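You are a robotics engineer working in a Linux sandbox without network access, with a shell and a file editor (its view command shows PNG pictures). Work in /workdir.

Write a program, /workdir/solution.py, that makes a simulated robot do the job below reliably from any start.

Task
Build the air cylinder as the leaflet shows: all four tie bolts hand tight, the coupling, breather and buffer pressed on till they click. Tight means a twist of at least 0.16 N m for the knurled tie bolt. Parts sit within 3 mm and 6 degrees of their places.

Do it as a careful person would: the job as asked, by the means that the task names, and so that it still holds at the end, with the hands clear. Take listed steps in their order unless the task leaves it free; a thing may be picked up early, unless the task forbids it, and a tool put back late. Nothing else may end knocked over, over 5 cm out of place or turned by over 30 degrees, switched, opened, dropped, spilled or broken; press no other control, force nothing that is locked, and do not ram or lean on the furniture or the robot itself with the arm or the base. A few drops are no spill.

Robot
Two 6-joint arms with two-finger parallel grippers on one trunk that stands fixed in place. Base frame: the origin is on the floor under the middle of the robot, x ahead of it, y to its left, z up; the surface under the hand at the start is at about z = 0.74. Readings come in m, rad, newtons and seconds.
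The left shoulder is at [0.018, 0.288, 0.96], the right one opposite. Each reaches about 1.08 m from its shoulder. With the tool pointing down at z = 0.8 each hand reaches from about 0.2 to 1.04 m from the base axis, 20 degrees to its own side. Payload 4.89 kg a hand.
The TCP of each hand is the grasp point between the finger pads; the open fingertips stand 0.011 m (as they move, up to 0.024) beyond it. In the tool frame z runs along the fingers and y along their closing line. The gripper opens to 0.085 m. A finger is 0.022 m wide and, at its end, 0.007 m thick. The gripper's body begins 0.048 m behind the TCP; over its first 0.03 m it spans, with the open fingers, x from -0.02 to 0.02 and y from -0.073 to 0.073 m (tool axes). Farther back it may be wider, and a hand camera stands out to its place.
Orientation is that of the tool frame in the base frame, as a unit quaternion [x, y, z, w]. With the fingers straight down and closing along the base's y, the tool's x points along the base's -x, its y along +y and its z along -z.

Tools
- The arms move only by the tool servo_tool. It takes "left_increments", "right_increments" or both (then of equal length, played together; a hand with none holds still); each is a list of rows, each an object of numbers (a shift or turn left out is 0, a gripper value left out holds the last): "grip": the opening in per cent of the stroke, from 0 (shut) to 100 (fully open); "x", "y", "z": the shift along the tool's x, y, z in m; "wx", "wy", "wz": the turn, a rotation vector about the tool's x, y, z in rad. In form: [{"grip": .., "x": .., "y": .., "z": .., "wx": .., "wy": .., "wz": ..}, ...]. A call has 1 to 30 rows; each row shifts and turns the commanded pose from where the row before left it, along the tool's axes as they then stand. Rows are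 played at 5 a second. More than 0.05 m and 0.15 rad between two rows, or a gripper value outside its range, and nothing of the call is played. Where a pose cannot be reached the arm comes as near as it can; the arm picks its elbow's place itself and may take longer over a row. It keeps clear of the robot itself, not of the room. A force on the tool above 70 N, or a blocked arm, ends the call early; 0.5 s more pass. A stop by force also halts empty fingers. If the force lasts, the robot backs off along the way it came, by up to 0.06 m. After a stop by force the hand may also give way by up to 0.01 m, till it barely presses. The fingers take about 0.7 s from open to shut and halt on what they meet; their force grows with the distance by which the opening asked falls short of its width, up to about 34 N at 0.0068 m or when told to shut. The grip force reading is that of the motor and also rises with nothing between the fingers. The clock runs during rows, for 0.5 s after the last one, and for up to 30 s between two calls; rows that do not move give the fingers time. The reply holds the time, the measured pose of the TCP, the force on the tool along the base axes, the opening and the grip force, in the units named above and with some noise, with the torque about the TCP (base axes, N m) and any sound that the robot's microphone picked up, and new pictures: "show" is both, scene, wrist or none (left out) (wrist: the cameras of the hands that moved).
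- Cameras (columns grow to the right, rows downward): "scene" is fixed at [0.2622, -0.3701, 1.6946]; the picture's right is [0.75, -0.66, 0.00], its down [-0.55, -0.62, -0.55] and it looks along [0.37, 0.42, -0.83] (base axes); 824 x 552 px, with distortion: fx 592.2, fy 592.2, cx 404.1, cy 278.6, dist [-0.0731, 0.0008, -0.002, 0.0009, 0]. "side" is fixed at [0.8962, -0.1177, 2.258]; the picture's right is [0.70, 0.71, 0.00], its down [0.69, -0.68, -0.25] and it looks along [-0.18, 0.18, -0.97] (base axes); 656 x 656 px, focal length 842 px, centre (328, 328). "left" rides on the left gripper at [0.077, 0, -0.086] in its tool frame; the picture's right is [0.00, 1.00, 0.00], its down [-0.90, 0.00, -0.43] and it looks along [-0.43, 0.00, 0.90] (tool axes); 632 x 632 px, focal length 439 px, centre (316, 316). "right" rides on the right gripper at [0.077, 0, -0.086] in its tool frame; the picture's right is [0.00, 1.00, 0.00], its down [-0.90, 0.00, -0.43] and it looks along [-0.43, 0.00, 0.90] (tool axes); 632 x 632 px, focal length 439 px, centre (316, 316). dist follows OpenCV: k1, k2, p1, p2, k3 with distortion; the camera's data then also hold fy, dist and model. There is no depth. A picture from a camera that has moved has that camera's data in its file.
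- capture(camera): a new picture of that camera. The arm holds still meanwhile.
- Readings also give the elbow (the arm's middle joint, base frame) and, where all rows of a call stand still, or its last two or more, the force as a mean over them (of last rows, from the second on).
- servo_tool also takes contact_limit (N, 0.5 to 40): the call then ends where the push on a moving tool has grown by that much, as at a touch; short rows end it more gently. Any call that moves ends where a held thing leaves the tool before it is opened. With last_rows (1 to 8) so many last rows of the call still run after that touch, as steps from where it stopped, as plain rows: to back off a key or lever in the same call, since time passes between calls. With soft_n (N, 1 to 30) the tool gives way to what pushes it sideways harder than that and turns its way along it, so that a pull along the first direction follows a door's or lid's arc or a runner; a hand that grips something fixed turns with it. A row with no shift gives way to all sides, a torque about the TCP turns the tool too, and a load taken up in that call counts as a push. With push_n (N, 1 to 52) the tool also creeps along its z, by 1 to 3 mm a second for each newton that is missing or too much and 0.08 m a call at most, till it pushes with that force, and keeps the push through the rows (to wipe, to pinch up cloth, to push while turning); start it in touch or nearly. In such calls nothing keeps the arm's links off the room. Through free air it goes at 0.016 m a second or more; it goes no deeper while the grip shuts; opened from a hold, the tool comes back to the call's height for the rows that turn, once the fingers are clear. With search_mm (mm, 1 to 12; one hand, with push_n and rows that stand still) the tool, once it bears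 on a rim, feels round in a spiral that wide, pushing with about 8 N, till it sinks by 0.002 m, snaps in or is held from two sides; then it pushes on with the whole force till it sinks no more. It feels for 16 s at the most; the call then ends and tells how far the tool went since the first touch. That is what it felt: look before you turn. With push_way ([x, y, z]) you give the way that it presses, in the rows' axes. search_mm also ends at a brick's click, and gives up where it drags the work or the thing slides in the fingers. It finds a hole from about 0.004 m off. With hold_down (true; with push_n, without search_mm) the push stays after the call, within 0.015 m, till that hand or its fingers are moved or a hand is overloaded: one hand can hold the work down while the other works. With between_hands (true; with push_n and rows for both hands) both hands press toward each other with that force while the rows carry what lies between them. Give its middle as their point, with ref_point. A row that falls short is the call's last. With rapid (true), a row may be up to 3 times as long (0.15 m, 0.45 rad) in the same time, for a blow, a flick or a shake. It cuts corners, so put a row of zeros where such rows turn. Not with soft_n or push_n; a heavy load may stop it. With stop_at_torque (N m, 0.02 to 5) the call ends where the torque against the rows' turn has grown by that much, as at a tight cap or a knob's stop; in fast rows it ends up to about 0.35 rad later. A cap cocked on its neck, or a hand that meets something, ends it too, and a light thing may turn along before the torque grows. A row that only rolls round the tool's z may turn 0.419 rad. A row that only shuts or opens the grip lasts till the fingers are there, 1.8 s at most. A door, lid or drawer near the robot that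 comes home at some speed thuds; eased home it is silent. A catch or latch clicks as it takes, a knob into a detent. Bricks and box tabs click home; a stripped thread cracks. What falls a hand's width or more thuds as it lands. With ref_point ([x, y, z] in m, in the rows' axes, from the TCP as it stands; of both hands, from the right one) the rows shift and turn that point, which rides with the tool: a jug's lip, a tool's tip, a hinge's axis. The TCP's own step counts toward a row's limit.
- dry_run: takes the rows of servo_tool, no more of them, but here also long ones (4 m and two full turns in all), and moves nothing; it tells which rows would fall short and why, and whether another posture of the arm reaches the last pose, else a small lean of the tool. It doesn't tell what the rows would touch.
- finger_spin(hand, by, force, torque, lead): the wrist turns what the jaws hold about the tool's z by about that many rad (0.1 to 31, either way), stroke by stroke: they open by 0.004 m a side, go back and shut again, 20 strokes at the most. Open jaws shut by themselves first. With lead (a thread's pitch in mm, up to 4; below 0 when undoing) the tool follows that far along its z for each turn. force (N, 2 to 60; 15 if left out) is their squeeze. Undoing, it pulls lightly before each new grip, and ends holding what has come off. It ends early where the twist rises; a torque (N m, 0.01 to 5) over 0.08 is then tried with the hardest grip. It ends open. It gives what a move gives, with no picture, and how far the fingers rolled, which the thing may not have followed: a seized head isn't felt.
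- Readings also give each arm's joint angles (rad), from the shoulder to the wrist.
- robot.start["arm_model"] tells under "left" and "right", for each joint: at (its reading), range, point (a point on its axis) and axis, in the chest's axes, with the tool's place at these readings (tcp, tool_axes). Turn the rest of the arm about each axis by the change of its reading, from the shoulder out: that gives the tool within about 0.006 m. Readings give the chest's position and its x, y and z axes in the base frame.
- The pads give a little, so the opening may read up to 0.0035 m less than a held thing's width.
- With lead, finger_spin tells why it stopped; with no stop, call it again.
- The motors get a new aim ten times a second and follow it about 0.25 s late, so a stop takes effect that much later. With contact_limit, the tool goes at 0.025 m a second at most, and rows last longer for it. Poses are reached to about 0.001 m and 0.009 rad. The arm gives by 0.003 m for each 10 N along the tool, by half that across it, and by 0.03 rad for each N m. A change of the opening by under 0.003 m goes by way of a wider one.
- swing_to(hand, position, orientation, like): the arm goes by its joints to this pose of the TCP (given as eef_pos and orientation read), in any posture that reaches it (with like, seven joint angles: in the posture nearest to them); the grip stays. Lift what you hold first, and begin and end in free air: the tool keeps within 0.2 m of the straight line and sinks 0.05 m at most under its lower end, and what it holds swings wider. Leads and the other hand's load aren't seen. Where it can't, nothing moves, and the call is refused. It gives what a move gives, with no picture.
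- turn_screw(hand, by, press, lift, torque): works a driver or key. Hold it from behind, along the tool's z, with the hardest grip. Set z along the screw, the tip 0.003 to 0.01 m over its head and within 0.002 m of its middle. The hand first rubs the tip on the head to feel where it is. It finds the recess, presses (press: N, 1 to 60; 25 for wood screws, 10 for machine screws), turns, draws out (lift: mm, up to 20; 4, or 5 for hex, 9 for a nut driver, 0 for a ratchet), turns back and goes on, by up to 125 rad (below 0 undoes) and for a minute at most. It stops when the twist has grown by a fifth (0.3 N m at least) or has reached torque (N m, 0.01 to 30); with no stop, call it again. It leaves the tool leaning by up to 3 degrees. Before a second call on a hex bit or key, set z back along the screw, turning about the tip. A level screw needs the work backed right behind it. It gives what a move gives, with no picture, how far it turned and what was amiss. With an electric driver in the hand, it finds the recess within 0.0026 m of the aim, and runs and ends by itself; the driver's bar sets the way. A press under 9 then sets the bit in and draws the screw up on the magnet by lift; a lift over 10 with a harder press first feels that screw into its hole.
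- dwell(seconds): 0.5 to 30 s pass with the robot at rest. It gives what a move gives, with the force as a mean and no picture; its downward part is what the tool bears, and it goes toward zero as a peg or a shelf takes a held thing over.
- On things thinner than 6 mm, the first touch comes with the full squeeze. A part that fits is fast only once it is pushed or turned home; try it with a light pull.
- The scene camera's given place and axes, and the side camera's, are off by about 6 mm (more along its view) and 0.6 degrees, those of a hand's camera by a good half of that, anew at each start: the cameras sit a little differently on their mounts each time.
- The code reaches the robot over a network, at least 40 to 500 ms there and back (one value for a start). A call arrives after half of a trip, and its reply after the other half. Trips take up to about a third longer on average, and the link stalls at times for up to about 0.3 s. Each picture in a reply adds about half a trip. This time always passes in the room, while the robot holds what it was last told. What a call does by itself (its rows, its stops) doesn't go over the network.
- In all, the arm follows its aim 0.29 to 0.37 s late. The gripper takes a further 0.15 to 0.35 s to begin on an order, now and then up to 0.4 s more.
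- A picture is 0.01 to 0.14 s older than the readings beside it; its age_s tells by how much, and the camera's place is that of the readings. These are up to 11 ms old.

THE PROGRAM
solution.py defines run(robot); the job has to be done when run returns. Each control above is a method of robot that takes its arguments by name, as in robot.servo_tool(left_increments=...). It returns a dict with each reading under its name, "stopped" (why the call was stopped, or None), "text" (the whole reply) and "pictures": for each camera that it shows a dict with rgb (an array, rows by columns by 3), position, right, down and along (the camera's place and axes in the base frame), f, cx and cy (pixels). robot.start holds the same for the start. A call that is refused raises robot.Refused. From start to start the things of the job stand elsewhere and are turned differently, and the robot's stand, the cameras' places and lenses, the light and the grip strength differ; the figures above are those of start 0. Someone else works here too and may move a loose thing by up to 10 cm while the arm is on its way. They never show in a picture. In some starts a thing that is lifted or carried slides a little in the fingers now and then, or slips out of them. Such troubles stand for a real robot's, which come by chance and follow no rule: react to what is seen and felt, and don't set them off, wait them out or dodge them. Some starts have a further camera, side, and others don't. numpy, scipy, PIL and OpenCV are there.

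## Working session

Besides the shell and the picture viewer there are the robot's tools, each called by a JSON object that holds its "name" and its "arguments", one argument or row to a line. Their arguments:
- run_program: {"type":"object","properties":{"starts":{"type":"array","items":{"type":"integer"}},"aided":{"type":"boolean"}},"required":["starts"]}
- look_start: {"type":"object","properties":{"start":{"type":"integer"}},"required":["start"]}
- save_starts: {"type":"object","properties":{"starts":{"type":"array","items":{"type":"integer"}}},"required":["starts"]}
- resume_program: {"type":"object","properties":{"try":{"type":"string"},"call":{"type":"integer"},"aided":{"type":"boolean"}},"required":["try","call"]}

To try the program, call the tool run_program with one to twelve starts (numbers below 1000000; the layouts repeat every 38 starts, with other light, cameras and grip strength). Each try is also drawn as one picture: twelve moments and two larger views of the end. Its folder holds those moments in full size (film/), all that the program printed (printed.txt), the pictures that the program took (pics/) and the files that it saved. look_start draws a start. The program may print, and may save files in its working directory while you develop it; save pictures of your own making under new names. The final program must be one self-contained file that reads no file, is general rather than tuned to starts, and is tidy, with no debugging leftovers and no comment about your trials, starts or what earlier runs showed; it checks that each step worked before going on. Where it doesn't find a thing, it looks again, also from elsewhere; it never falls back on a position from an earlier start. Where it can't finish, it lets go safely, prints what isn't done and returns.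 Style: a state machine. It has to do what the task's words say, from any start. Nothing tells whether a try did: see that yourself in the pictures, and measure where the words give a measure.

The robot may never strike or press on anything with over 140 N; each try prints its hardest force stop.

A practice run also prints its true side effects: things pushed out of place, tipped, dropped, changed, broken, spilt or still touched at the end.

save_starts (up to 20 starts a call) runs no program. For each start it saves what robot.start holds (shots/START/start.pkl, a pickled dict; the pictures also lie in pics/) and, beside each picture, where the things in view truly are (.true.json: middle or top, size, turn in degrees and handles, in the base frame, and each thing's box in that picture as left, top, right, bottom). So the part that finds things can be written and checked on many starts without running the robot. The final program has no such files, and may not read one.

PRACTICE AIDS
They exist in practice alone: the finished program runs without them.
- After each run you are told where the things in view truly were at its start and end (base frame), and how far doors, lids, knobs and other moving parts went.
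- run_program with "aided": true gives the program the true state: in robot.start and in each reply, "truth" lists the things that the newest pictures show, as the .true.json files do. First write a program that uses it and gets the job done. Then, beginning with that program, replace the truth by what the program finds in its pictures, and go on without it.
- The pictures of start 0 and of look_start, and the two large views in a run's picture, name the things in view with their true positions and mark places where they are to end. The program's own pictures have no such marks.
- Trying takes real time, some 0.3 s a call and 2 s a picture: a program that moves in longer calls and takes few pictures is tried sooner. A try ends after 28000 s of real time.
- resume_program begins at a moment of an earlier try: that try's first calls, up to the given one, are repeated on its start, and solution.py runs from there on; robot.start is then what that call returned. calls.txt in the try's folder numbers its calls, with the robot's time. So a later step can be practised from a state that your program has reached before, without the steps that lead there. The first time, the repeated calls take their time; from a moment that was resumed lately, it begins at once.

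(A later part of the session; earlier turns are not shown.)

```bash
cd /workdir && wc -l src/*.py && ls runs | tail -15 && cat src/f_job.py
```

```text
   101 src/a_geometry.py
   218 src/b_models.py
   393 src/c_vision.py
   217 src/d_arm.py
   517 src/e_bench.py
   549 src/f_job.py
  1995 total
030_start39
031_start39
032_start39
033_start38
033_start40
033_start45
033_start46
033_start51
033_start54
033_start56
033_start58
033_start59
033_start62
033_start65
033_start85
# ---------------------------------------------------------------- the job

TIGHT = 0.16        # N m that a tie bolt has to bear
FIRM = 0.25         # N m to which it is turned if the fingers don't slide on its knurl before that
FREE_TURNS = 3.7    # turns that it runs down before its collar nears the head
PATIENCE = 14       # setbacks at one step after which the job is given up
REVERSIBLE = ('barrel', 'tube', 'spring', 'ring', 'buffer')     # parts whose ends have the same outline
STOCK = ('leaflet', 'stand', 'board', 'ring', 'head', 'barrel', 'tube', 'coupling', 'bolt', 'bush', 'breather',
         'piston', 'buffer', 'spring')      # things that are easily mistaken come after their lookalikes


class Job:
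    """The state machine. Each state is a method that returns the next state."""

    def __init__(self, robot):
        self.robot = robot
        self.bench = Bench(robot)
        self.views = []
        self.base = None
        self.built = {}
        self.run_in = Counter()
        self.tight = self.pressed = self.certain = False
        self.step = self.part = self.plan = self.origin = None
        self.setbacks = Counter()
        self.letdowns = []

    def run(self):
        state = self.survey
        while state:
            try:
                state = state()
            except (Trouble, self.robot.Refused, ValueError) as trouble:
                print(f'Setback: {trouble}')
                self.setbacks[self.step] += 1
                if self.setbacks[self.step] > PATIENCE + 3:
                    state = self.report
                else:
                    state = self.after_slip if isinstance(trouble, Slip) else self.recover

    # ---- helpers

    @property
    def arm(self):
        return self.plan.arm

    @property
    def loose(self):
        return [thing for thing in self.bench.things if thing not in (self.base, *self.built.values())]

    def host(self, kind):
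        return next(thing for thing in (self.base, *self.built.values()) if thing.kind == kind)

    def place_on(self, host, height):
        """The frame of the step's part at a height, in line with its place on a host."""
        return frame((*apply(host.frame, (*self.step.at, 0))[:2], TABLE + height), self.base.frame[:3, :3])

    @property
    def seat(self):
        return self.place_on(self.base, self.step.seat)

    def locate_base(self, views):
        """Follows the base, with all that is built on it, to where the views show it. Tells how far that is."""
        bench, before = self.bench, self.base.frame
        score = fit(self.base, views, bench.things, (2, 2, 0, 0, 0, 1))
        if score < SURE:
            everything, bench.things = bench.things, self.loose
            rivals = [(merit - 0.05, rival.frame) for merit, rival in bench.search('base', views, count=3)]
            bench.things = everything
            score, self.base.frame = max([(score, self.base.frame), *rivals], key=lambda entry: entry[0])
        if score < 0.8 * SEEN:
            self.base.frame = before
            raise Trouble('the base is not in sight')
        for thing in self.built.values():
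            thing.frame = self.base.frame @ inv(before) @ thing.frame
        return norm(self.base.foot - before[:3, 3])

    def likeliest(self, kind, views, thorough, area=None):
        """The candidates for a kind of thing, best first. Spots that have let the hand down count for less."""
        def merit(entry):
            score, thing = entry
            letdowns = sum(old.kind == kind and norm(old.middle - thing.middle) < 20 for old in self.letdowns)
            return score * (0.9 if score > SURE else 0.6) ** letdowns * (0.87 if lying(thing.frame) else 1)

        return sorted(self.bench.candidates(kind, views, thorough, area), key=merit, reverse=True)

    def enlist(self, kind, least):
        """Searches the survey's pictures for the missing things of a kind and adds them to the bench."""
        known = [thing for thing in self.bench.things if thing.kind == kind]
        count = len(BOLTS) if kind == 'bolt' else 1
        if len(known) >= count:
            return
        for score, thing in self.likeliest(kind, self.views, any(self.setbacks.values())):
            if score > least and len(known) < count and all(norm(thing.middle - twin.middle) > 18 for twin in known):
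                known.append(thing)
                self.bench.things.append(thing)
                least = SEEN

    def lose_part(self, why):
        self.bench.things = [thing for thing in self.bench.things if thing is not self.part]
        self.letdowns.append(self.part)
        raise Trouble(f'the {self.part.kind} {why}')

    def measure_hold(self, views):
        """Measures how the part sits in the fingers, allowing for a slide."""
        arm, part = self.arm, self.part
        arm.check_hold()
        pads = arm.frame @ frame((0, 0, fingertip(arm.gap) - 6))
        spin = 1.0 * (part.kind == 'head')
        narrow = (2, 0.3, 0.5, 0.1, 0.1, 0) if part.kind == 'spring' else (0.5, 0.3, 0.5, 0.5, 1, spin)
        fit_either(part, views, self.bench.things, narrow, (3, 0.3, 5, 0.5, 6, 3 * spin), pads)
        arm.in_hand = inv(arm.frame) @ part.frame

    def seated(self, views):
        """Tells whether the views show the part in its place."""
        def shown(thing, others):
            score = fit(thing, views, others, (0.7, 0.7, 1.5, 0.5, 0.5, 2 * (thing.kind == 'head')))
            error = inv(self.seat) @ thing.frame
            return (score > 0.6 * SEEN and norm(error[:3, 3]) < (5 if self.step.bounces else 2.6)
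                    and lean(error) < 4 and abs(bearing(error[:3, 0])) < 5)

        self.locate_base(views)
        self.part.frame = self.seat
        if self.step.kind == 'tube' and shown(Thing('tube behind glass', self.seat), [self.host('piston')]):
            return True
        return shown(self.part, self.bench.things)

    def accept(self):
        """Notes the part as fitted and gives the next state."""
        self.built[self.step] = self.part
        return self.centre if self.step.bounces else self.choose

    # ---- states: finding things

    def survey(self):
        """Looks the table over from both hands, going no farther out than the table is seen to reach."""
        bench = self.bench
        self.views = []
        turn = 25 * (self.setbacks[self.step] % 3 - 1) * (self.setbacks[self.step] > 1)

        def visit(arm, stations):
            for x, y in stations:
                bench.travel(arm, (x + turn, arm.sign * y, 1040, turn, (x - 790) / 13, 0))
                arm.clear_view()
                self.views.append(bench.look(arm))

        for arm in bench.arms:
            bench.make_way(arm)
            visit(arm, ((660, 300), (660, 100), (850, 100), (850, 300)))
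        for arm, edge in zip(bench.arms[::-1], bench.area):
            out = 300
            bench.measure_table(self.views)
            while abs(edge[1]) - out > 250 and out < 600:
                out = min(abs(edge[1]) - 120, out + 220)
                visit(arm, ((850, out), (660, out)))
                bench.measure_table(self.views)
            bench.park(arm)
        return self.take_stock if self.base else self.calibrate

    def calibrate(self):
        """Finds the base and uses it to measure how the cameras sit on the hands."""
        bench = self.bench
        bench.things = []
        found = bench.search('base', self.views, count=3)
        if not found or found[0][0] < SEEN:
            raise Trouble('the base is not in sight')
        base = found[0][1]
        bench.things = [base]
        target = apply(base.frame, (0, 0, 20))
        views = [view for view in self.views if view.inside(view.project(target), 60)]
        for arm in bench.arms:
            for turn, elevation in ((-80, 58), (0, 45), (0, 88), (80, 58)):
                poses = bench.view_poses(arm, target, bearing(target - arm.shoulder) + turn, elevation, 260)
                for pose in itertools.islice((pose for pose in poses if pose[2] > TABLE + 170), 1):
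                    bench.travel(arm, pose)
                    views.append(bench.look(arm))
            bench.park(arm)
        if calibrate(base, views, []) < SEEN:
            raise Trouble('the views of the base do not agree')
        self.base = base
        return self.take_stock

    def take_stock(self):
        """Checks the known things against the survey's pictures and searches them for the rest."""
        bench = self.bench
        self.locate_base(bench.nearest_views(self.views, self.base.foot))
        for thing in self.loose:
            if bench.follow(thing, self.views, 2) < SURE:
                bench.things.remove(thing)
        for kind in STOCK:
            self.enlist(kind, SEEN)
        if self.step:
            self.enlist(self.step.kind, HINT)
        return self.choose

    def choose(self):
        """Takes up the leaflet's next step."""
        self.step = next((step for step in STEPS if step not in self.built), None)
        if self.step is None or self.setbacks[self.step] > PATIENCE:
            return self.withdraw
        if BOLTS[-1] in self.built and not self.tight:
            return self.run_down
        parts = [thing for thing in self.loose if thing.kind == self.step.kind]
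        if not parts:
            raise Trouble(f'the {self.step.kind} is not in sight')
        self.part = min(parts, key=lambda thing: (not lying(thing.frame), norm(thing.foot - self.base.foot)))
        return self.inspect

    def inspect(self):
        """Looks from a safe height at how the part rests and whether the things round it are still there."""
        bench, kind, spot = self.bench, self.step.kind, self.part.middle
        arm = bench.nearest_arm(spot)
        bench.make_way(arm)
        azimuth = bearing(spot - arm.shoulder)
        views = [bench.look_at(arm, spot, azimuth, 68, 330, self.part)]
        for thing in self.loose:
            if thing is not self.part and bench.gone(thing, views[0]):
                bench.things.remove(thing)
                raise Trouble(f'the {thing.kind} is no longer where it was')
        self.certain = bench.follow(self.part, views, 2) > 0.9 * SURE and norm(self.part.middle - spot) < 4
        if not self.certain or lean(self.part.frame) > 3 or self.setbacks[self.step]:
            views += [bench.look_at(arm, spot, azimuth + turn, 48, 230, self.part) for turn in (-60, 60)]
            bench.things.remove(self.part)
            found = self.likeliest(kind, views, True, spot[:2] + np.array([[-100], [100]])) + [(0, self.part)]
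            score, part = bench.untangle(*found[0], views)
            if score < SURE:
                score, part = bench.untangle(score, part, views)
            if score < SEEN:
                self.lose_part('is no longer where it was')
            self.part, self.certain = part, score > 0.9 * SURE
            bench.things.append(part)
            if norm(part.middle - spot) > 40:
                self.setbacks[self.step] += 1
                return self.choose
        if kind in REVERSIBLE and (self.part.frame[0, 2] > 0 if lying(self.part.frame) else inverted(self.part.frame)):
            self.part.turn_over()
        if kind == 'head':
            turn_to_vent(self.part, views)
        elif kind == 'buffer':
            turn_to_socket(self.part, views, bench.things)
        return self.approach

    # ---- states: moving a part

    def approach(self):
        """Plans where the part goes and brings the open hand over it."""
        bench = self.bench
        plan = plan_next_transfer(bench, self.step, self.part, self.seat)
        if plan is None:
            return self.push
        self.plan = plan
        bench.make_way(self.arm)
        self.arm.grip(plan.grip.width + plan.grip.opening)
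        bench.travel(self.arm, raised(plan.grip.poses(self.part.frame, plan.pick_azimuth), 50))
        return self.grasp

    def push(self):
        """Pushes a part that the fingers can't get round into the open."""
        bench, part = self.bench, self.part
        plan = self.certain and plan_push(bench, part)
        if not plan:
            self.lose_part('cannot be gripped where it is')
        arm, start, end = plan
        bench.make_way(arm)
        arm.grip(0)
        bench.travel(arm, raised(start, 55))
        if arm.lower(start, 3) < 3:
            arm.move(arm.aim + end - start, step=3, ease=False, contact_limit=5)
            part.frame = frame((arm.aim - start)[:3] * (1, 1, 0)) @ part.frame
            arm.move(arm.aim + (start - end) / 15, step=3, ease=False)
        arm.rise(55)
        bench.park(arm)
        self.setbacks[self.step] += 1
        return self.choose

    def grasp(self):
        """Comes down round the part, looking before and after, grips it and lifts it."""
        bench, arm, part, plan = self.bench, self.arm, self.part, self.plan

        def aim(doubt):
            if bench.follow(part, [bench.look(arm)], doubt) < (SEEN / 2 if lying(part.frame) else SEEN):
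                self.lose_part('is not under the hand')
            if lying(part.frame):
                azimuths = plan.grip.azimuths(part.frame) + plan.grip.skew
                plan.pick_azimuth = azimuths[np.abs(azimuths - plan.pick_azimuth).argmin()]
            return plan.grip.poses(part.frame, plan.pick_azimuth)

        def give_up(why):
            bench.failed_grips.append(plan.grip)
            self.lose_part(why)

        pose = aim(2.5)
        arm.move(raised(pose, 35), step=10)
        if arm.lower(pose) > 3.5:
            give_up('is blocked')
        arm.settle(aim(1))
        arm.grip(plan.grip.width + 4)
        arm.grip(0)
        if abs(arm.gap - plan.grip.width) > 3.5:
            give_up('is not between the fingers')
        self.origin, self.pressed = part.frame, False
        arm.take(part, plan.grip.height)
        arm.rise(50 if part.kind == 'bolt' and not lying(part.frame) else 12, step=4)
        if lying(part.frame) and norm((part.skin - self.base.foot)[:, :2], axis=1).min() < 65:
            outward = (arm.aim[:3] - self.base.foot) * (1, 1, 0)
            arm.move(raised(arm.aim, 10) + np.r_[35 * outward / norm(outward), 0, 0, 0], step=4, contact_limit=4)
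        return self.carry if plan.final else self.set_down

    def set_down(self):
        """Sets the part down gently, to take it anew."""
        bench, arm, plan = self.bench, self.arm, self.plan
        like = plan.grip.poses(plan.goal, plan.place_azimuth)
        bench.travel(arm, raised(like, 50))
        self.measure_hold([bench.look(arm)])
        pose = like if plan.grip.turn else arm.pose_for(plan.goal, like)
        arm.settle(raised(pose, 48))
        arm.lower(raised(pose, -0.5), 3)
        arm.grip(plan.grip.width + RELEASE)
        arm.held, self.part.frame = None, plan.goal
        arm.grip(plan.grip.width + plan.grip.opening)
        arm.rise(50)
        self.setbacks[self.step] += 1
        return self.choose

    def carry(self):
        height, host = self.step.gates[0]
        like = self.plan.grip.poses(self.plan.goal, self.plan.place_azimuth)
        self.bench.travel(self.arm, self.arm.pose_for(self.place_on(self.host(host), height + 18), like))
        return self.insert

    # ---- states: fitting a part

    def insert(self):
        """Lines the part up under both cameras and lowers it through each of its gates."""
        bench, arm, step = self.bench, self.arm, self.step
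        watcher = bench.partner(arm)
        target = self.place_on(self.base, 0.6 * step.gates[0][0] + max(25, 0.4 * step.hold))[:3, 3]
        sides = wrap(arm.aim[3] + np.array([-120, -60, 60, 120]))
        side_view = bench.look_at(watcher, target, sides[np.abs(sides + watcher.sign * 45).argmin()], 24, 250)
        depths = [height + 5 for height, _ in step.gates[1:]] + [step.seat]
        for (height, kind), depth in zip(step.gates, depths):
            host = self.host(kind)
            for attempt in range(4):
                views, side_view = [side_view or bench.look(watcher), bench.look(arm)], None
                if self.locate_base(views) > 8:
                    raise Trouble('the base has moved')
                if host is not self.base:
                    fit(host, views, bench.things, (0.4, 0.4, 0, 0, 0, kind == 'head'))
                self.measure_hold(views)
                over = arm.pose_for(self.place_on(host, height + 2), arm.aim)
                arm.settle(over)
                stroke = min(height + 2 - depth, lowest_tip(over, step.width) - TABLE - step.floor)
                short = arm.lower(raised(over, -stroke), 5 + 1.5 * attempt)
                if short < (7.5 if step.clicks and not step.floor else 1.5):
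                    break
                arm.move(raised(over, 3), step=4)
            else:
                raise Trouble(f'the {step.kind} does not go in')
        return self.push_home if step.clicks and not step.floor else self.release

    def push_home(self):
        self.arm.push_to_click()
        self.pressed = True
        return self.release

    def release(self):
        arm = self.arm
        arm.grip(self.step.width + RELEASE)
        arm.held, self.part.frame = None, self.seat
        self.bench.failed_grips.clear()
        arm.rise(max(thing.top for thing in (self.part, *self.built.values())) + 35 - arm.aim[2])
        return self.press if self.step.clicks and not arm.clicked else self.verify

    def press(self):
        """Presses on the part's top with the shut fingertips till it clicks."""
        arm = self.arm
        arm.grip(0)
        arm.lower(raised(arm.aim, self.part.top + fingertip(0) - arm.aim[2]), 3)
        arm.push_to_click()
        self.pressed = True
        arm.rise(25)
        return self.verify

    def verify(self):
        """Checks under both cameras that the part sits in its place."""
        self.arm.clear_view()
        return self.accept() if self.seated([self.bench.look(arm) for arm in self.bench.arms]) else self.examine

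    def centre(self):
        """Slides a spring that has bounced aside to the middle, with the fingertips on its top round the rod."""
        bench, arm, part, plan = self.bench, self.arm, self.part, self.plan
        grip = Grip.over_end(16, plan.grip.tilt, part.top - part.bottom + 1)
        touch = grip.poses(self.place_on(self.host('piston'), self.step.seat), plan.place_azimuth)
        if norm(arm.aim - raised(touch, 70)) > 40:
            bench.make_way(arm)
            bench.travel(arm, raised(touch, 70))
        for _ in range(4):
            arm.clear_view()
            part.frame = self.seat
            score = fit(part, [bench.look(each) for each in bench.arms], bench.things, (2, 2, 0, 0, 0, 0))
            offset = np.r_[part.foot - self.seat[:3, 3], 0, 0, 0]
            if score < SEEN or norm(offset) < 1.6:
                break
            offset *= min(1, 3 / norm(offset))
            arm.grip(grip.width)
            arm.settle(raised(touch + offset / 2, 56))
            if arm.lower(raised(touch + offset / 2, 3), 2) < 2:
                arm.move(raised(arm.aim, -5), step=0.5, ease=False, contact_limit=1.5)
                arm.move(raised(arm.aim, -1.2), raised(arm.aim - offset, -1.2), step=0.5, ease=False, contact_limit=7)
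                arm.rise(4, step=1)
            arm.rise(touch[2] + 70 - arm.aim[2])
        return self.choose

    # ---- states: setbacks

    def examine(self):
        """Looks at the part's place from more sides. A part that sits there badly is taken and fitted anew."""
        bench, part = self.bench, self.part
        part.frame = self.seat
        views = []
        for arm in bench.arms:
            bench.park_all()
            azimuth = bearing(part.middle - arm.shoulder)
            views += [bench.look_at(arm, part.middle, azimuth - arm.sign * turn, elevation, 250)
                      for turn, elevation in ((0, 78), (40, 40))]
        unpressed = self.step.clicks and not self.pressed
        if self.seated(views) and not unpressed:
            return self.accept()
        part.frame = frame(3 * UP) @ self.seat
        if fit(part, views, bench.things, (3, 3, 4, 4, 4, 5 * (part.kind == 'head'))) < SEEN:
            self.lose_part('is not in its place')
        self.setbacks[self.step] += 1
        self.certain = False
        if unpressed and norm((part.foot - self.seat[:3, 3])[:2]) < 2.5 and lean(part.frame) < 8:
            bench.make_way(self.arm)
            bench.travel(self.arm, raised(self.plan.grip.poses(self.plan.goal, self.plan.place_azimuth), 40))
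            return self.press
        return self.approach if self.setbacks[self.step] <= PATIENCE else self.withdraw

    def after_slip(self):
        """A part that slipped out over its place may have fallen into it; any other is searched for."""
        if self.plan.final and norm((self.part.foot - self.seat[:3, 3])[:2]) < 25:
            self.arm.grip(self.step.width + RELEASE)
            return self.examine
        self.bench.things.remove(self.part)
        return self.recover

    def recover(self):
        """Backs the hands off. A held part gets one more try and is then put back; else the table is looked over."""
        bench, setbacks = self.bench, self.setbacks[self.step]
        for arm in sorted(bench.arms, key=lambda each: -each.pose[2]):
            if not arm.held:
                arm.grip(arm.gap + 8)
            if arm.pose[2] < TABLE + 200:
                arm.rise(25, step=4)
            if arm.wary and not arm.held:
                arm.move(arm.aim * (1, 1, 1, 1, 0.85, 0.85), step=10, ease=False, contact_limit=5)
        bench.park_all()
        if not (self.plan and self.arm.held):
            return self.survey if setbacks <= PATIENCE else self.withdraw
        if self.plan.final and setbacks % 2 and setbacks <= PATIENCE:
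            return self.carry
        bench.failed_grips.append(self.plan.grip)
        self.plan = replace(self.plan, place_azimuth=self.plan.pick_azimuth, goal=self.origin, final=False)
        return self.set_down

    # ---- states: the tie bolts

    @contextlib.contextmanager
    def round_bolt(self, step):
        """Has open fingers round a bolt's head. Gives the arm, its poses by azimuth, and the ends of a stroke."""
        bench, bolt = self.bench, self.built[step]

        def poses(azimuths):
            return grip.poses(frame((*bolt.middle[:2], TABLE + step.seat)), azimuths)

        arm, grip, start, end = plan_turning(bench, step, frame((*bolt.middle[:2], TABLE + step.seat)))
        bench.make_way(arm)
        arm.grip(step.width + 9)
        bench.travel(arm, raised(poses(start), 25))
        fit(bolt, [bench.look(arm)], bench.things, (2, 2, 0, 0, 0, 0))
        if not arm.move(poses(start), step=5, contact_limit=6):
            raise Trouble('the fingers do not get round a tie bolt')
        arm.settle(poses(start))
        yield arm, poses, start, end
        arm.grip(step.width + 9)
        bolt.frame = frame((*bolt.middle[:2], TABLE + step.seat - self.run_in[step] / 360))
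        arm.rise(25, step=10)

    def spin_bolt(self, step):
        """Spins a bolt in with a light grip, stroke by stroke, by its free turns or till it resists."""
        with self.round_bolt(step) as (arm, poses, start, end):
            def sweep(to, **options):
                stride = 8 if abs(arm.aim[4]) > 2 else 23
                azimuths = np.linspace(arm.aim[3], to, int(abs(to - arm.aim[3]) / stride) + 2)
                return arm.play(np.vstack([arm.aim, poses(azimuths)]), **options)

            while True:
                arm.grip(step.width - 3)
                free = sweep(max(end, start + self.run_in[step] - 360 * FREE_TURNS), stop_at_torque=0.12)
                self.run_in[step] += start - arm.pose[3]
                if not free or self.run_in[step] > 360 * FREE_TURNS - 20:
                    break
                arm.grip(step.width + 9)
                sweep(start)
                arm.settle(poses(start))

    def twist_bolt(self, step):
        """Turns a bolt on in short steps with the hardest grip. Tells whether the twist shows it to be tight."""
        with self.round_bolt(step) as (arm, poses, start, end):
            arm.grip(0)
            borne = 0
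            for azimuth in np.arange(start - 8, end, -8):
                arm.move(poses(azimuth), step=15, ease=False)
                borne += arm.twist > TIGHT
                if arm.twist > FIRM or borne == 5:
                    return True
        return borne > 1

    def run_down(self):
        """Runs all four bolts most of the way down, so that the head is not pulled askew."""
        for step in BOLTS:
            if self.run_in[step] < 360 * FREE_TURNS - 20:
                self.spin_bolt(step)
        return self.tighten

    def tighten(self):
        """Tightens the bolts crosswise, round after round, till each has been found tight twice."""
        found = Counter()
        for step in 8 * BOLTS:
            if found[step] < 2:
                found[step] += self.twist_bolt(step)
        self.tight = all(found.values())
        return self.choose if self.tight else self.withdraw

    # ---- states: ending

    def withdraw(self):
        self.bench.park_all()
        return self.report

    def report(self):
        missing = [f'fitting the {step.kind}' for step in STEPS if step not in self.built]
        if not self.tight:
            missing.append('tightening the tie bolts')
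        print('Not done: ' + ', '.join(missing) if missing else 'The air cylinder is built.')


def run(robot):
    Job(robot).run()
```

```bash
cd /workdir && cat src/d_arm.py && cat mk lg lq
```

```text
# ---------------------------------------------------------------- arms

def box_distance(place, boxes, points):
    """The distance, up to 40 mm, of some boxes from the nearest point, and their height over the table."""
    points = apply(inv(place), points)
    near = ((points > boxes.min(axis=(0, 1)) - 40) & (points < boxes.max(axis=(0, 1)) + 40)).all(axis=1)
    lowest = (boxes * place[2, :3]).min(axis=1).sum(axis=1).min() + place[2, 3]
    gaps = np.maximum(boxes[:, 0] - points[near, None], points[near, None] - boxes[:, 1]).max(axis=2)
    return gaps.min(initial=40), lowest - TABLE


class Arm:
    """One arm: its readings, its commanded pose and its moves."""

    UPPER, FORE, SIDESTEP, WRIST, HAND = 425.0, 392.0, 134.0, 100.0, 242.0
    JOINT = 70.0
    MM_PER_DEGREE = 5.3
    EASING = (0.5, 0.5, 1, 1, 2, 4, 10)

    def __init__(self, robot, side):
        self.robot, self.side = robot, side
        self.sign = 1 if side == 'left' else -1
        start = robot.start
        joint = np.array(start['arm_model'][side]['point'][0]) @ np.array(start['chest axes'])
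        self.shoulder = 1000 * (joint + start['chest position'])
        self.side_room = abs(self.shoulder[1]) + 50
        self.rest = np.array([410.0, self.sign * 330, 1090, 0, 0, 0])
        self.aim = np.zeros(6)
        self.clicked = self.wary = False
        self.read(start)
        self.aim = self.pose.copy()
        self.nominal_mount = inv(self.frame) @ camera_frame(start['pictures'][side])
        self.mount = self.nominal_mount.copy()
        self.held, self.held_width = None, 0.0
        self.in_hand = np.eye(4)

    def read(self, reply):
        turn = Rotation.from_quat(reply[f'{self.side}_orientation']).as_matrix()
        self.frame = frame(1000 * np.array(reply[f'{self.side}_eef_pos']), turn)
        self.pose = tool_pose(self.frame, self.aim[3])
        self.gap = 1000 * reply[f'{self.side}_finger_gap']
        self.force = np.array(reply.get(f'{self.side}_mean force', reply[f'{self.side}_wrist_force']))
        self.twist = reply[f'{self.side}_wrist_torque'][2]
        self.clicked |= any(sound in str(reply.get('heard')) for sound in ('snap', 'click'))

    def posture(self, poses):
        """For each pose, the wrist's three joints from the hand back, the shoulder's pan and the hand's roll."""
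        frames = tool_frame(poses)
        along, ahead = frames[..., :3, 2], -frames[..., :3, 0]
        wrist = frames[..., :3, 3] - self.HAND * along
        radius = np.maximum(norm((wrist - self.shoulder)[..., :2], axis=-1), self.SIDESTEP)
        pan = np.radians(bearing(wrist - self.shoulder)) + self.sign * np.arcsin(self.SIDESTEP / radius)
        across = np.stack([-np.sin(pan), np.cos(pan), 0 * pan], axis=-1)
        link = np.cross(along, across)
        link /= norm(link, axis=-1, keepdims=True)
        roll = np.arctan2((np.cross(ahead, link) * along).sum(axis=-1), (ahead * link).sum(axis=-1))
        bend = wrist - self.WRIST * link
        return (wrist, bend, bend + self.sign * self.SIDESTEP * across), np.degrees(pan), np.degrees(roll)

    def links(self, poses):
        """For each pose, points along the arm from the gripper's body to the elbow."""
        joints = self.posture(poses)[0]
        span = norm(joints[2] - self.shoulder, axis=-1, keepdims=True)
        out = (joints[2] - self.shoulder) / span
        over = UP - out * out[..., 2:]
        along = np.minimum((span ** 2 + self.UPPER ** 2 - self.FORE ** 2) / (2 * span), self.UPPER)
        over *= np.sqrt(self.UPPER ** 2 - along ** 2) / norm(over, axis=-1, keepdims=True)
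        chain = (poses[..., :3] + joints[0]) / 2, *joints, self.shoulder + along * out + over
        return np.concatenate([np.linspace(a, b, 8, axis=-2) for a, b in zip(chain, chain[1:])], axis=-2)

    def elbow_room(self, poses, other):
        """For each pose, how far this arm's links stay from those of the other arm."""
        return cKDTree(other.links(other.pose)).query(self.links(poses))[0].min(axis=-1) - 2 * self.JOINT

    def stretched(self, poses, spare):
        return norm(self.posture(poses)[0][2] - self.shoulder, axis=-1) >= self.UPPER + self.FORE - 2 - spare

    def reaches(self, poses, spare=3.0):
        """Tells for each pose whether the arm gets there, clear of the other's rest and of what is beside the table."""
        joints, pan, roll = self.posture(poses)
        wrist, _, forearm_end = joints
        return (~self.stretched(poses, spare)
                & (norm((wrist - self.shoulder)[..., :2], axis=-1) > 330) & (np.abs(poses[..., 4]) < 70)
                & (np.abs(roll) < 170 - spare) & (np.abs(poses[..., 3] - pan - roll) < 90)
                & (norm(np.array(joints)[..., :2] - self.rest[:2] * (1, -1), axis=-1).min(axis=0) > 190 + 5 * spare)
                & (self.sign * forearm_end[..., 1] < self.side_room - spare))

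    def clearance(self, pose, gap, obstacles, loaded=False):
        """How far the hand, the wrist and, if loaded, the held thing stay from some points and from the table."""
        tool = tool_frame(pose)
        rooms = [box_distance(tool, hand_boxes(gap), obstacles)]
        if loaded:
            corners = Thing(self.held.kind, np.eye(4)).corners
            rooms.append(box_distance(tool @ self.in_hand, np.array([[corners.min(0), corners.max(0)]]), obstacles))
        for joint in self.posture(pose)[0]:
            high = obstacles[obstacles[:, 2] > joint[2] - 100]
            rooms.append((norm(high - joint, axis=1).min(initial=200) - self.JOINT, joint[2] - self.JOINT - TABLE))
        return np.min(rooms, axis=0)

    def body(self, poses):
        """For each pose, points all over the hand, the wrist and the held thing."""
        points = [lattice(low, high, 20) for low, high in hand_boxes(self.gap)]
        if self.held:
            points.append(Thing(self.held.kind, self.in_hand).skin)
        frames = tool_frame(poses)
        hand = np.vstack(points) @ frames[:, :3, :3].transpose(0, 2, 1) + frames[:, None, :3, 3]
        ball = lattice((-1, -1, -1), (1, 1, -0.1), 0.6)
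        ball *= self.JOINT / norm(ball, axis=1, keepdims=True)
        return np.hstack([hand, *(joint[:, None] + ball for joint in self.posture(poses)[0])])

    def servo(self, rows, **options):
        reply = self.robot.servo_tool(**{f'{self.side}_increments': rows}, **options)
        self.read(reply)
        return reply

    @classmethod
    def lengths(cls, poses):
        """The length of each leg of a path, with turning counted as a way."""
        legs = np.diff(poses, axis=0)
        return np.maximum(norm(legs[:, :3], axis=1), cls.MM_PER_DEGREE * norm(legs[:, 3:], axis=1)) + 1e-6

    @classmethod
    def between(cls, waypoints, step, ease=False):
        """Poses along a path, at most a step apart and closer together at the end if eased."""
        marks = np.r_[0, cls.lengths(waypoints).cumsum()]
        ending = marks[-1] - np.cumsum([0] + [short for short in cls.EASING if ease and short < step])
        stations = [np.linspace(a, b, int(np.ceil((b - a) / step - 0.01)), endpoint=False)
                    for a, b in zip(marks, marks[1:])]
        stations = np.unique(np.concatenate([[0], *stations, ending.clip(0)]))
        return np.column_stack([np.interp(stations, marks, values) for values in np.transpose(waypoints)])

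    def play(self, poses, **options):
        """Goes through poses that begin with the commanded one. False if the move ended early."""
        frames = tool_frame(poses)
        moves = inv(frames[:-1]) @ frames[1:]
        values = np.hstack([moves[:, :3, 3] / 1000, Rotation.from_matrix(moves[:, :3, :3]).as_rotvec()])
        rows = [dict(zip(('x', 'y', 'z', 'wx', 'wy', 'wz'), row)) for row in values.round(7).tolist()]
        for chunk in np.array_split(np.arange(len(rows)), -(-len(rows) // 30)):
            reply = self.servo([rows[i] for i in chunk], **options)
            self.aim = poses[chunk[-1] + 1].copy()
            if reply['stopped'] or 'out of reach' in reply['text'] or norm((self.pose - self.aim)[:3]) > 15:
                passed = np.arange(chunk[0], chunk[-1] + 2)
                miss = norm((frames[passed] - self.frame) * (100, 100, 100, 1), axis=(1, 2))
                self.pose = tool_pose(self.frame, poses[passed[miss.argmin()], 3])
                self.aim = self.pose.copy()
                return False
            self.pose = tool_pose(self.frame, self.aim[3])
        return True

    def move(self, *waypoints, step=40.0, ease=True, **options):
        """Goes along straight lines. The commanded pose is kept in step with the measured one."""
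        poses = self.between([self.aim, *map(np.array, waypoints)], step, ease)
        arrived = self.play(poses, **options)
        if ease and len(poses) > 10 and norm(self.force) < 3.5:
            self.aim += 0.5 * (self.pose - self.aim)
        return arrived

    def settle(self, pose):
        """Goes to a nearby pose and trims what error is left."""
        self.move(pose, step=10)
        for _ in range(3):
            if norm((self.pose - pose)[:2]) < 0.35:
                break
            self.aim += 0.7 * (self.pose - self.aim)
            self.move(pose, step=1, ease=False)
        self.check_hold()

    def grip(self, gap):
        self.servo([{'grip': float(np.clip(100 * gap / STROKE, 0, 100))}, {}, {}])

    def clear_view(self):
        """Opens the fingers wide, unless the hand leans so far that they could meet its own wrist."""
        gap = STROKE if abs(self.aim[4]) < 52 else 40
        if self.gap < gap - 5:
            self.grip(gap)

    def take(self, part, height):
        """Notes a part as held at a height over its foot: the pads centre it and square it to the closing line."""
        local, flat = inv(self.frame) @ part.frame, np.array([1, 0, 1])
        axis = local[:3, 2]
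        turn = aligning(axis, axis * (flat if abs(axis[1]) < 0.7 else 1 - flat)) @ local[:3, :3]
        self.held, self.in_hand = part, frame(apply(local, (0, 0, height)) * flat, turn) @ frame((0, 0, -height))
        self.held_width, self.clicked = self.gap, False

    def check_hold(self):
        """Keeps a held thing's place up to date, and raises if the fingers have shut, or closed on a thinner one."""
        part = self.held
        if part:
            part.frame = self.frame @ self.in_hand
            if self.gap < max(3, self.held_width - 4.5):
                self.held = None
                raise Slip(f'the {part.kind} slipped out of the fingers')

    def pose_for(self, place, like):
        """The pose, like a given one, that holds the part at a place. Only the head's turn about its axis matters."""
        turn = (tool_frame(like) @ self.in_hand)[:3, :3]
        turn = place[:3, :3] if self.held.kind == 'head' else aligning(turn[:, 2], place[:3, 2]) @ turn
        return tool_pose(frame(place[:3, 3], turn) @ inv(self.in_hand), like[3])

    def lower(self, pose, force=5):
        """Goes down to a pose until something resists. Tells by how much the hand stayed above it."""
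        self.move(pose, step=3.5, ease=False, contact_limit=force)
        self.check_hold()
        return self.pose[2] - pose[2]

    def rise(self, height, step=8.0):
        self.move(raised(self.aim, max(height, 0)), step=step, ease=False)
        self.check_hold()

    def push_to_click(self):
        """Presses straight down, harder each time, till a click has been heard."""
        for force in (8, 13, 18, 24):
            if not self.clicked:
                self.servo([{}] * 8, push_n=force, push_way=(-self.frame[2, :3]).tolist())
                self.aim = self.pose.copy()


#!/bin/bash
# mk [run_dir call] : build the development solution.py
cd /workdir; cat src/*.py > main.py; cat main.py dev/wrap.py $HOOK > solution.py
if [ -n "$1" ]; then echo "RESUME=($2,'$(base64 -w0 runs/$1/job_$2.pkl)')" >> solution.py; else echo "RESUME=None" >> solution.py; fi
python -m py_compile solution.py; date
#!/bin/bash
sed -e 's/the force on the tool changed by as much as was asked.*/CONTACT/' -e 's/stopped in row \([0-9]*\) ([a-z]* hand): /r\1 /' -e "s/{'contact_limit': \([0-9]*\)}/cl\1/" -e 's/  */ /g' -e 's/\[ /[/g' -e 's/\. / /g' runs/$1/log.txt | cut -c1-${W:-210}
#!/bin/bash
W=${W:-125} /workdir/lg $1 | awk '/^[A-Z_]+ /&&!/^DROP/{s=$1} !(s=="INSPECT"&&/^ fit/)' | grep -v '^RECOVER\|^SURVEY\|^TAKE\|cand breather 0.[34]. \[[^]]*740\|^APPROACH\|^GRASP\|^CARRY\|^RELEASE' | awk '{k=$0; sub(/fit[0-9]*/,"",k)} k!=p{print} {p=k}' | sed "s/!! TROUBLE [A-Za-z]*('the/!!/"
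```

```bash
cd /workdir && cat src/a_geometry.py src/b_models.py
```

```text
"""Builds the air cylinder with two arms and their hand cameras.

Lengths are in mm and angles in degrees. A frame is a 4 x 4 matrix. A hand's pose is
(x, y, z, azimuth, tilt, roll): with all angles zero the fingers point down and the camera
is on the robot's side; tilt turns about the closing line and takes the camera under the hand.
"""
import contextlib
import functools
import itertools
from collections import Counter
from dataclasses import dataclass, replace

import cv2
import numpy as np
from numpy.linalg import inv, norm
from scipy.ndimage import maximum_filter1d
from scipy.optimize import least_squares
from scipy.spatial import ConvexHull, cKDTree
from scipy.spatial.transform import Rotation

TABLE = 740.0
UP = np.array([0.0, 0.0, 1.0])
FINGERS_DOWN = np.diag([-1.0, 1.0, -1.0])
STROKE = 85.0


class Trouble(Exception):
    """A step did not work out."""


class Slip(Trouble):
    """A part left the fingers."""


# ---------------------------------------------------------------- frames

def frame(at=(0, 0, 0), turn=(0, 0, 0)):
    """A frame from a place and either a rotation vector or a rotation matrix."""
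    result = np.eye(4)
    result[:3, :3] = turn if np.ndim(turn) == 2 else Rotation.from_rotvec(turn, degrees=True).as_matrix()
    result[:3, 3] = at
    return result


def apply(transform, points):
    return np.asarray(points, float) @ transform[:3, :3].T + transform[:3, 3]


def wrap(angle):
    return (angle + 180.0) % 360.0 - 180.0


def bearing(vector):
    return np.degrees(np.arctan2(vector[..., 1], vector[..., 0]))


def lean(transform):
    """The angle between a frame's z axis and the vertical."""
    return np.degrees(np.arccos(np.clip(transform[2, 2], -1, 1)))


def lying(transform):
    return 35 < lean(transform) < 145


def inverted(transform):
    return lean(transform) >= 145


def aligning(vector, onto):
    """The smallest rotation matrix that turns one direction onto another."""
    return Rotation.align_vectors([onto], [vector])[0].as_matrix()


def tool_frame(poses):
    """The frame of a hand's pose, or the frames of an array of poses."""
    poses = np.asarray(poses, float)
    turns = Rotation.from_euler('ZYX', poses.reshape(-1, 6)[:, 3:] * (1, -1, 1), degrees=True)
    frames = np.zeros((*poses.shape[:-1], 4, 4))
    frames[..., :3, :3] = (turns.as_matrix() @ FINGERS_DOWN).reshape(*poses.shape[:-1], 3, 3)
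    frames[..., :3, 3] = poses[..., :3]
    frames[..., 3, 3] = 1
    return frames


def tool_pose(transform, near_azimuth):
    """The hand's pose for a frame, with the azimuth nearest to the given one."""
    azimuth, pitch, roll = Rotation.from_matrix(transform[:3, :3] @ FINGERS_DOWN).as_euler('ZYX', degrees=True)
    return np.array([*transform[:3, 3], near_azimuth + wrap(azimuth - near_azimuth), -pitch, roll])


def lattice(low, high, spacing):
    """Points that fill a box, less than a spacing apart."""
    lines = [np.linspace(a, b, int((b - a) / spacing) + 2) for a, b in zip(low, high)]
    return np.array(np.meshgrid(*lines)).reshape(len(lines), -1).T


def raised(pose, height):
    return pose + np.array([0, 0, height, 0, 0, 0])


# ---------------------------------------------------------------- shapes and colours

# Ranges of hue, saturation and brightness, with the table top as white.
PAINTS = {
    'any': ((0, 360), (0, 1), (0, 9)),
    'black': ((0, 360), (0, 0.4), (0, 0.28)),
    'slate': ((0, 360), (0, 0.2), (0.2, 0.5)),
    'steel': ((0, 360), (0, 0.12), (0.45, 0.85)),
    'polished': ((0, 360), (0, 0.38), (0.3, 0.8)),
    'bright': ((0, 360), (0, 0.14), (0.55, 9)),
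    'table': ((0, 360), (0, 0.14), (0.76, 9)),
    'coil': ((340, 380), (0.11, 1), (0.2, 9)),
    'red': ((352, 368), (0.5, 1), (0.15, 9)),
    'orange': ((15, 25), (0.75, 1), (0.4, 9)),
    'bronze': ((23, 33), (0.61, 1), (0.25, 9)),
    'wood': ((27, 36), (0.35, 0.57), (0.3, 9)),
    'brass': ((38, 49), (0.55, 1), (0.25, 9)),
    'green': ((118, 142), (0.4, 1), (0.2, 9)),
    'glass': ((185, 212), (0.16, 0.5), (0.3, 9)),
    'veiled': ((202, 225), (0.14, 0.27), (0.3, 0.7)),
    'blue': ((225, 238), (0.62, 1), (0.2, 9)),
}


class Solid:
    """A convex prism from z0 to z1 whose section is a circle or a rectangle with rounded corners."""

    SIDES = 24

    def __init__(self, paint, z0, z1, half, corner=None, at=(0, 0), taper=0.0, bevel=0.4, bore=0.0, turn=(0, 0, 0)):
        self.paint, self.bore = paint, bore
        half = np.broadcast_to(half, 2)
        corner = half.min() if corner is None else corner
        bevel = min(bevel, (z1 - z0) / 3, corner / 2)
        angles = (np.arange(self.SIDES) + 0.5) * 2 * np.pi / self.SIDES
        ways = np.column_stack([np.cos(angles), np.sin(angles)]) / np.cos(np.pi / self.SIDES)

        def rim(z, inset):
            flat = at + np.sign(ways) * (half - corner) + ways * (corner - inset)
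            return apply(frame(turn=turn), np.column_stack([flat, np.full(self.SIDES, z)]))

        self.corners = np.vstack([rim(z0, bevel), rim(z0 + bevel, 0), rim(z1 - bevel, taper), rim(z1, taper + bevel)])
        self.planes = np.unique(ConvexHull(np.vstack([rim(z0, 0), rim(z1, taper)])).equations.round(5), axis=0)
        self.middle = self.corners.mean(axis=0)
        self.radius = norm(self.corners - self.middle, axis=1).max()

        grid = lattice((*-half, z0), (*half, z1), 5 if self.radius < 70 else 10)
        grid = grid[(np.abs(grid[:, :2]) == half).any(axis=1) | (grid[:, 2] == z1)]
        core = grid[:, :2].clip(corner - half, half - corner)
        bulge = grid[:, :2] - core
        grid[:, :2] = at + core + bulge * corner / np.maximum(norm(bulge, axis=1, keepdims=True), corner)
        self.skin = apply(frame(turn=turn), grid)

    def hit(self, origin, rays):
        """The distance along each unit ray at which it meets the solid; infinite for a miss."""
        distance = np.full(len(rays), np.inf)
        offset = self.middle - origin
        near = offset @ offset - (rays @ offset) ** 2 < self.radius ** 2
        if near.any():
            slope = rays[near] @ self.planes[:, :3].T + 1e-12
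            cut = -(self.planes[:, :3] @ origin + self.planes[:, 3]) / slope
            enter = np.where(slope < 0, cut, -np.inf).max(axis=1)
            leave = np.where(slope > 0, cut, np.inf).min(axis=1)
            hollow = norm((origin + enter[:, None] * rays[near])[:, :2], axis=1) < self.bore
            distance[near] = np.where((enter > 0) & (enter < leave), np.where(hollow, leave, enter), np.inf)
        return distance


def mark(paint, z, half, **options):
    """A hole or a printed patch on a face."""
    return Solid(paint, z, z + 0.05, half, **options)


BOLT_HOLES = ((30, 30), (-30, -30), (30, -30), (-30, 30))
PORT, VENT = (-54, 0), (-31, 0)
LEANING = (0, -60, 0)

# Each shape stands on z = 0 and begins with its most striking solid.
SHAPES = {
    'base': [Solid('slate', 2, 10, (65, 75), 8, at=(-5, 0)),
             Solid('bright', 10, 26, 40, 6),
             Solid('bright', 10, 26, (14, 12), 3, at=(-52, 0)),
             mark('bright', 10.1, (4.6, 20.05), corner=0.1, at=(-58, 40)),
             Solid('bright', 26, 32, 21.7),
             Solid('bright', 32, 36, 4.5)],
    'ring': [Solid('orange', 0, 5, 16), mark('any', 5, 5)],
    'coupling': [Solid('green', 31.5, 36, 6.9), Solid('steel', 18, 31.5, 7.4), Solid('brass', 10, 18, 8.7),
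                 Solid('brass', 0, 10, 3.8), mark('any', 36, 3.3)],
    'barrel': [Solid('glass', 0, 85, 25, bore=22)],
    'piston': [Solid('steel', 9.5, 14, 21.6), Solid('black', 4.5, 9.5, 21.7), Solid('steel', 0, 4.5, 21.6),
               Solid('steel', 14, 116, 5.9, bevel=1)],
    'tube': [Solid('red', 0, 22, 9.3), mark('any', 22, 6.4)],
    'tube behind glass': [Solid('veiled', 0, 22, 9.3)],
    'spring': [Solid('coil', 0, 52.6, 14.6, bevel=1)],
    'head': [Solid('blue', 6, 18, 40, 6), Solid('blue', 18, 30, 19), Solid('blue', 0, 6, 21.7),
             mark('any', 30, 9.5), mark('any', 18, 4.5, at=VENT), *(mark('any', 18, 4, at=at) for at in BOLT_HOLES)],
    'vent': [mark('any', 18, 4.5, at=VENT)],
    'bush': [Solid('bronze', 12, 17, 12.5), Solid('bronze', 0, 12, 8.7), mark('any', 17, 6.4)],
    'bolt': [Solid('brass', 114, 128, 10.9, bevel=1.2), Solid('brass', 102, 114, 6.1, bevel=0.7),
             Solid('polished', 0, 102, 2.8)],
    'breather': [Solid('bronze', 16, 23, 7.4), Solid('bronze', 23, 31, 7.4, taper=2.6),
                 Solid('brass', 10, 16, 8.7), Solid('brass', 0, 10, 3.8)],
    'buffer': [Solid('black', 0, 16, 11, bevel=1)],
    'board': [Solid('wood', 0, 16.3, (30, 120), 3)],
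    'stand': [Solid('wood', 0, 50, (35, 100), 3)],
    'leaflet': [mark('blue', 0.2, 21.3, corner=3, at=(53, -151.5), turn=LEANING),
                mark('slate', 0.1, (34.3, 39.5), corner=4, at=(50.5, -151.5), turn=LEANING),
                Solid('any', -4, 0, (152.5, 211), 0.5, at=(152.5, 0), turn=LEANING),
                Solid('any', 0, 3, (95, 211), 0.5, at=(98, 0))],
}


class Thing:
    """A shape at a place."""

    def __init__(self, kind, place, solids=None):
        self.kind, self.frame = kind, place
        self.solids = solids or SHAPES[kind]

    @property
    def foot(self):
        return self.frame[:3, 3]

    @property
    def middle(self):
        return apply(self.frame, self.solids[0].middle)

    @property
    def corners(self):
        return apply(self.frame, np.vstack([solid.corners for solid in self.solids]))

    @property
    def top(self):
        return self.corners[:, 2].max()

    @property
    def bottom(self):
        return self.corners[:, 2].min()

    @property
    def skin(self):
        return apply(self.frame, np.vstack([solid.skin for solid in self.solids]))

    def turn_over(self):
        length = max(solid.corners[:, 2].max() for solid in self.solids)
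        self.frame = self.frame @ frame(length * UP, (0, 180, 0))

    def depth(self, points):
        """How deep the deepest of some points lies inside the thing."""
        local = apply(inv(self.frame), points[norm(points - self.middle, axis=1) < 130])
        return max(-(local @ solid.planes[:, :3].T + solid.planes[:, 3]).max(axis=1).min(initial=0)
                   for solid in self.solids)


def fingertip(gap):
    """How far the fingertips stand beyond the TCP."""
    return float(np.interp(gap, (0, 21, 35, 51, 70, 85), (24, 24.1, 23.2, 20.8, 16, 11)))


def lowest_tip(pose, gap):
    """The height of the fingertips' lowest corner."""
    tilt = np.radians(pose[4])
    return pose[2] - fingertip(gap) * np.cos(tilt) - 11 * abs(np.sin(tilt))


def hand_boxes(gap):
    """The hand as boxes in the tool frame: their low and high corners."""
    side, tip = gap / 2, fingertip(gap)
    finger = [((-11, side, tip - 38), (11, side + 7.5, tip)),
              ((-8, side + 7, tip - 40), (8, side + 13.5, tip - 6)),
              ((-15, side, tip - 50), (15, side + 18, tip - 36)),
              ((-20, side, tip - 66), (20, side + 27, tip - 44)),
              ((-20, 0, -102), (20, max(65, side + 33), tip - 58))]
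    mirrored = [((low[0], -high[1], low[2]), (high[0], -low[1], high[2])) for low, high in finger]
    body = [((-57, -40, -125), (40, 40, -80)), ((30, -22, -120), (102, 22, -78)), ((-60, -60, -300), (60, 60, -125))]
    return np.array(finger + mirrored + body, float)


def hand_thing(tool, gap):
    solids = [Solid('black', low[2], high[2], (high - low)[:2] / 2, 0.1, at=(high + low)[:2] / 2)
              for low, high in hand_boxes(gap)]
    return Thing('hand', tool, solids)


# ---------------------------------------------------------------- the leaflet's steps

@dataclass(frozen=True)
class Step:
    """Fitting one part. Heights on the cylinder count from the table."""

    kind: str
    width: float            # between the fingers
    hold: float             # height of the fingertips over the part's foot
    waist: float            # the same for picking it up when it has fallen over
    seat: float             # height of the part's foot in its place
    gates: tuple            # the heights at which it has to find a hole or a pin, each with whose that is
    at: tuple = (0, 0)
    floor: float = 0.0      # the fingertips stay above this height
    clicks: bool = False
    bounces: bool = False   # it falls the last bit of its way and has room to land aside


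OVER_ROD = (153, 'piston')
BOLTS = tuple(Step('bolt', 22, 115, 106, 25, ((123, 'head'), (26, 'base')), at) for at in BOLT_HOLES)
STEPS = (
    Step('coupling', 14.8, 19, 14.5, 15, ((26, 'base'),), PORT, clicks=True),
    Step('ring', 32, -0.7, 0.8, 32, ((36, 'base'),), floor=32.5),
    Step('barrel', 50, 58, 35, 26, ((35, 'base'),)),
    Step('piston', 11.8, 90, 45, 37, ((111, 'barrel'),)),
    Step('tube', 18.6, 10, 2, 51, (OVER_ROD,), floor=112.5),
    Step('spring', 30, 45, 20, 51, (OVER_ROD,), floor=112.5, bounces=True),
    Step('head', 38, 19.5, 19.5, 105, (OVER_ROD, (111, 'barrel'))),
    Step('bush', 25, 11, 4, 123, (OVER_ROD,), floor=135.7),
    *BOLTS,
    Step('breather', 14.8, 17, 2.5, 112, ((123, 'head'),), VENT, floor=135.7, clicks=True),
    Step('buffer', 22, 6, 1.5, 144, (OVER_ROD,), clicks=True),
)
```

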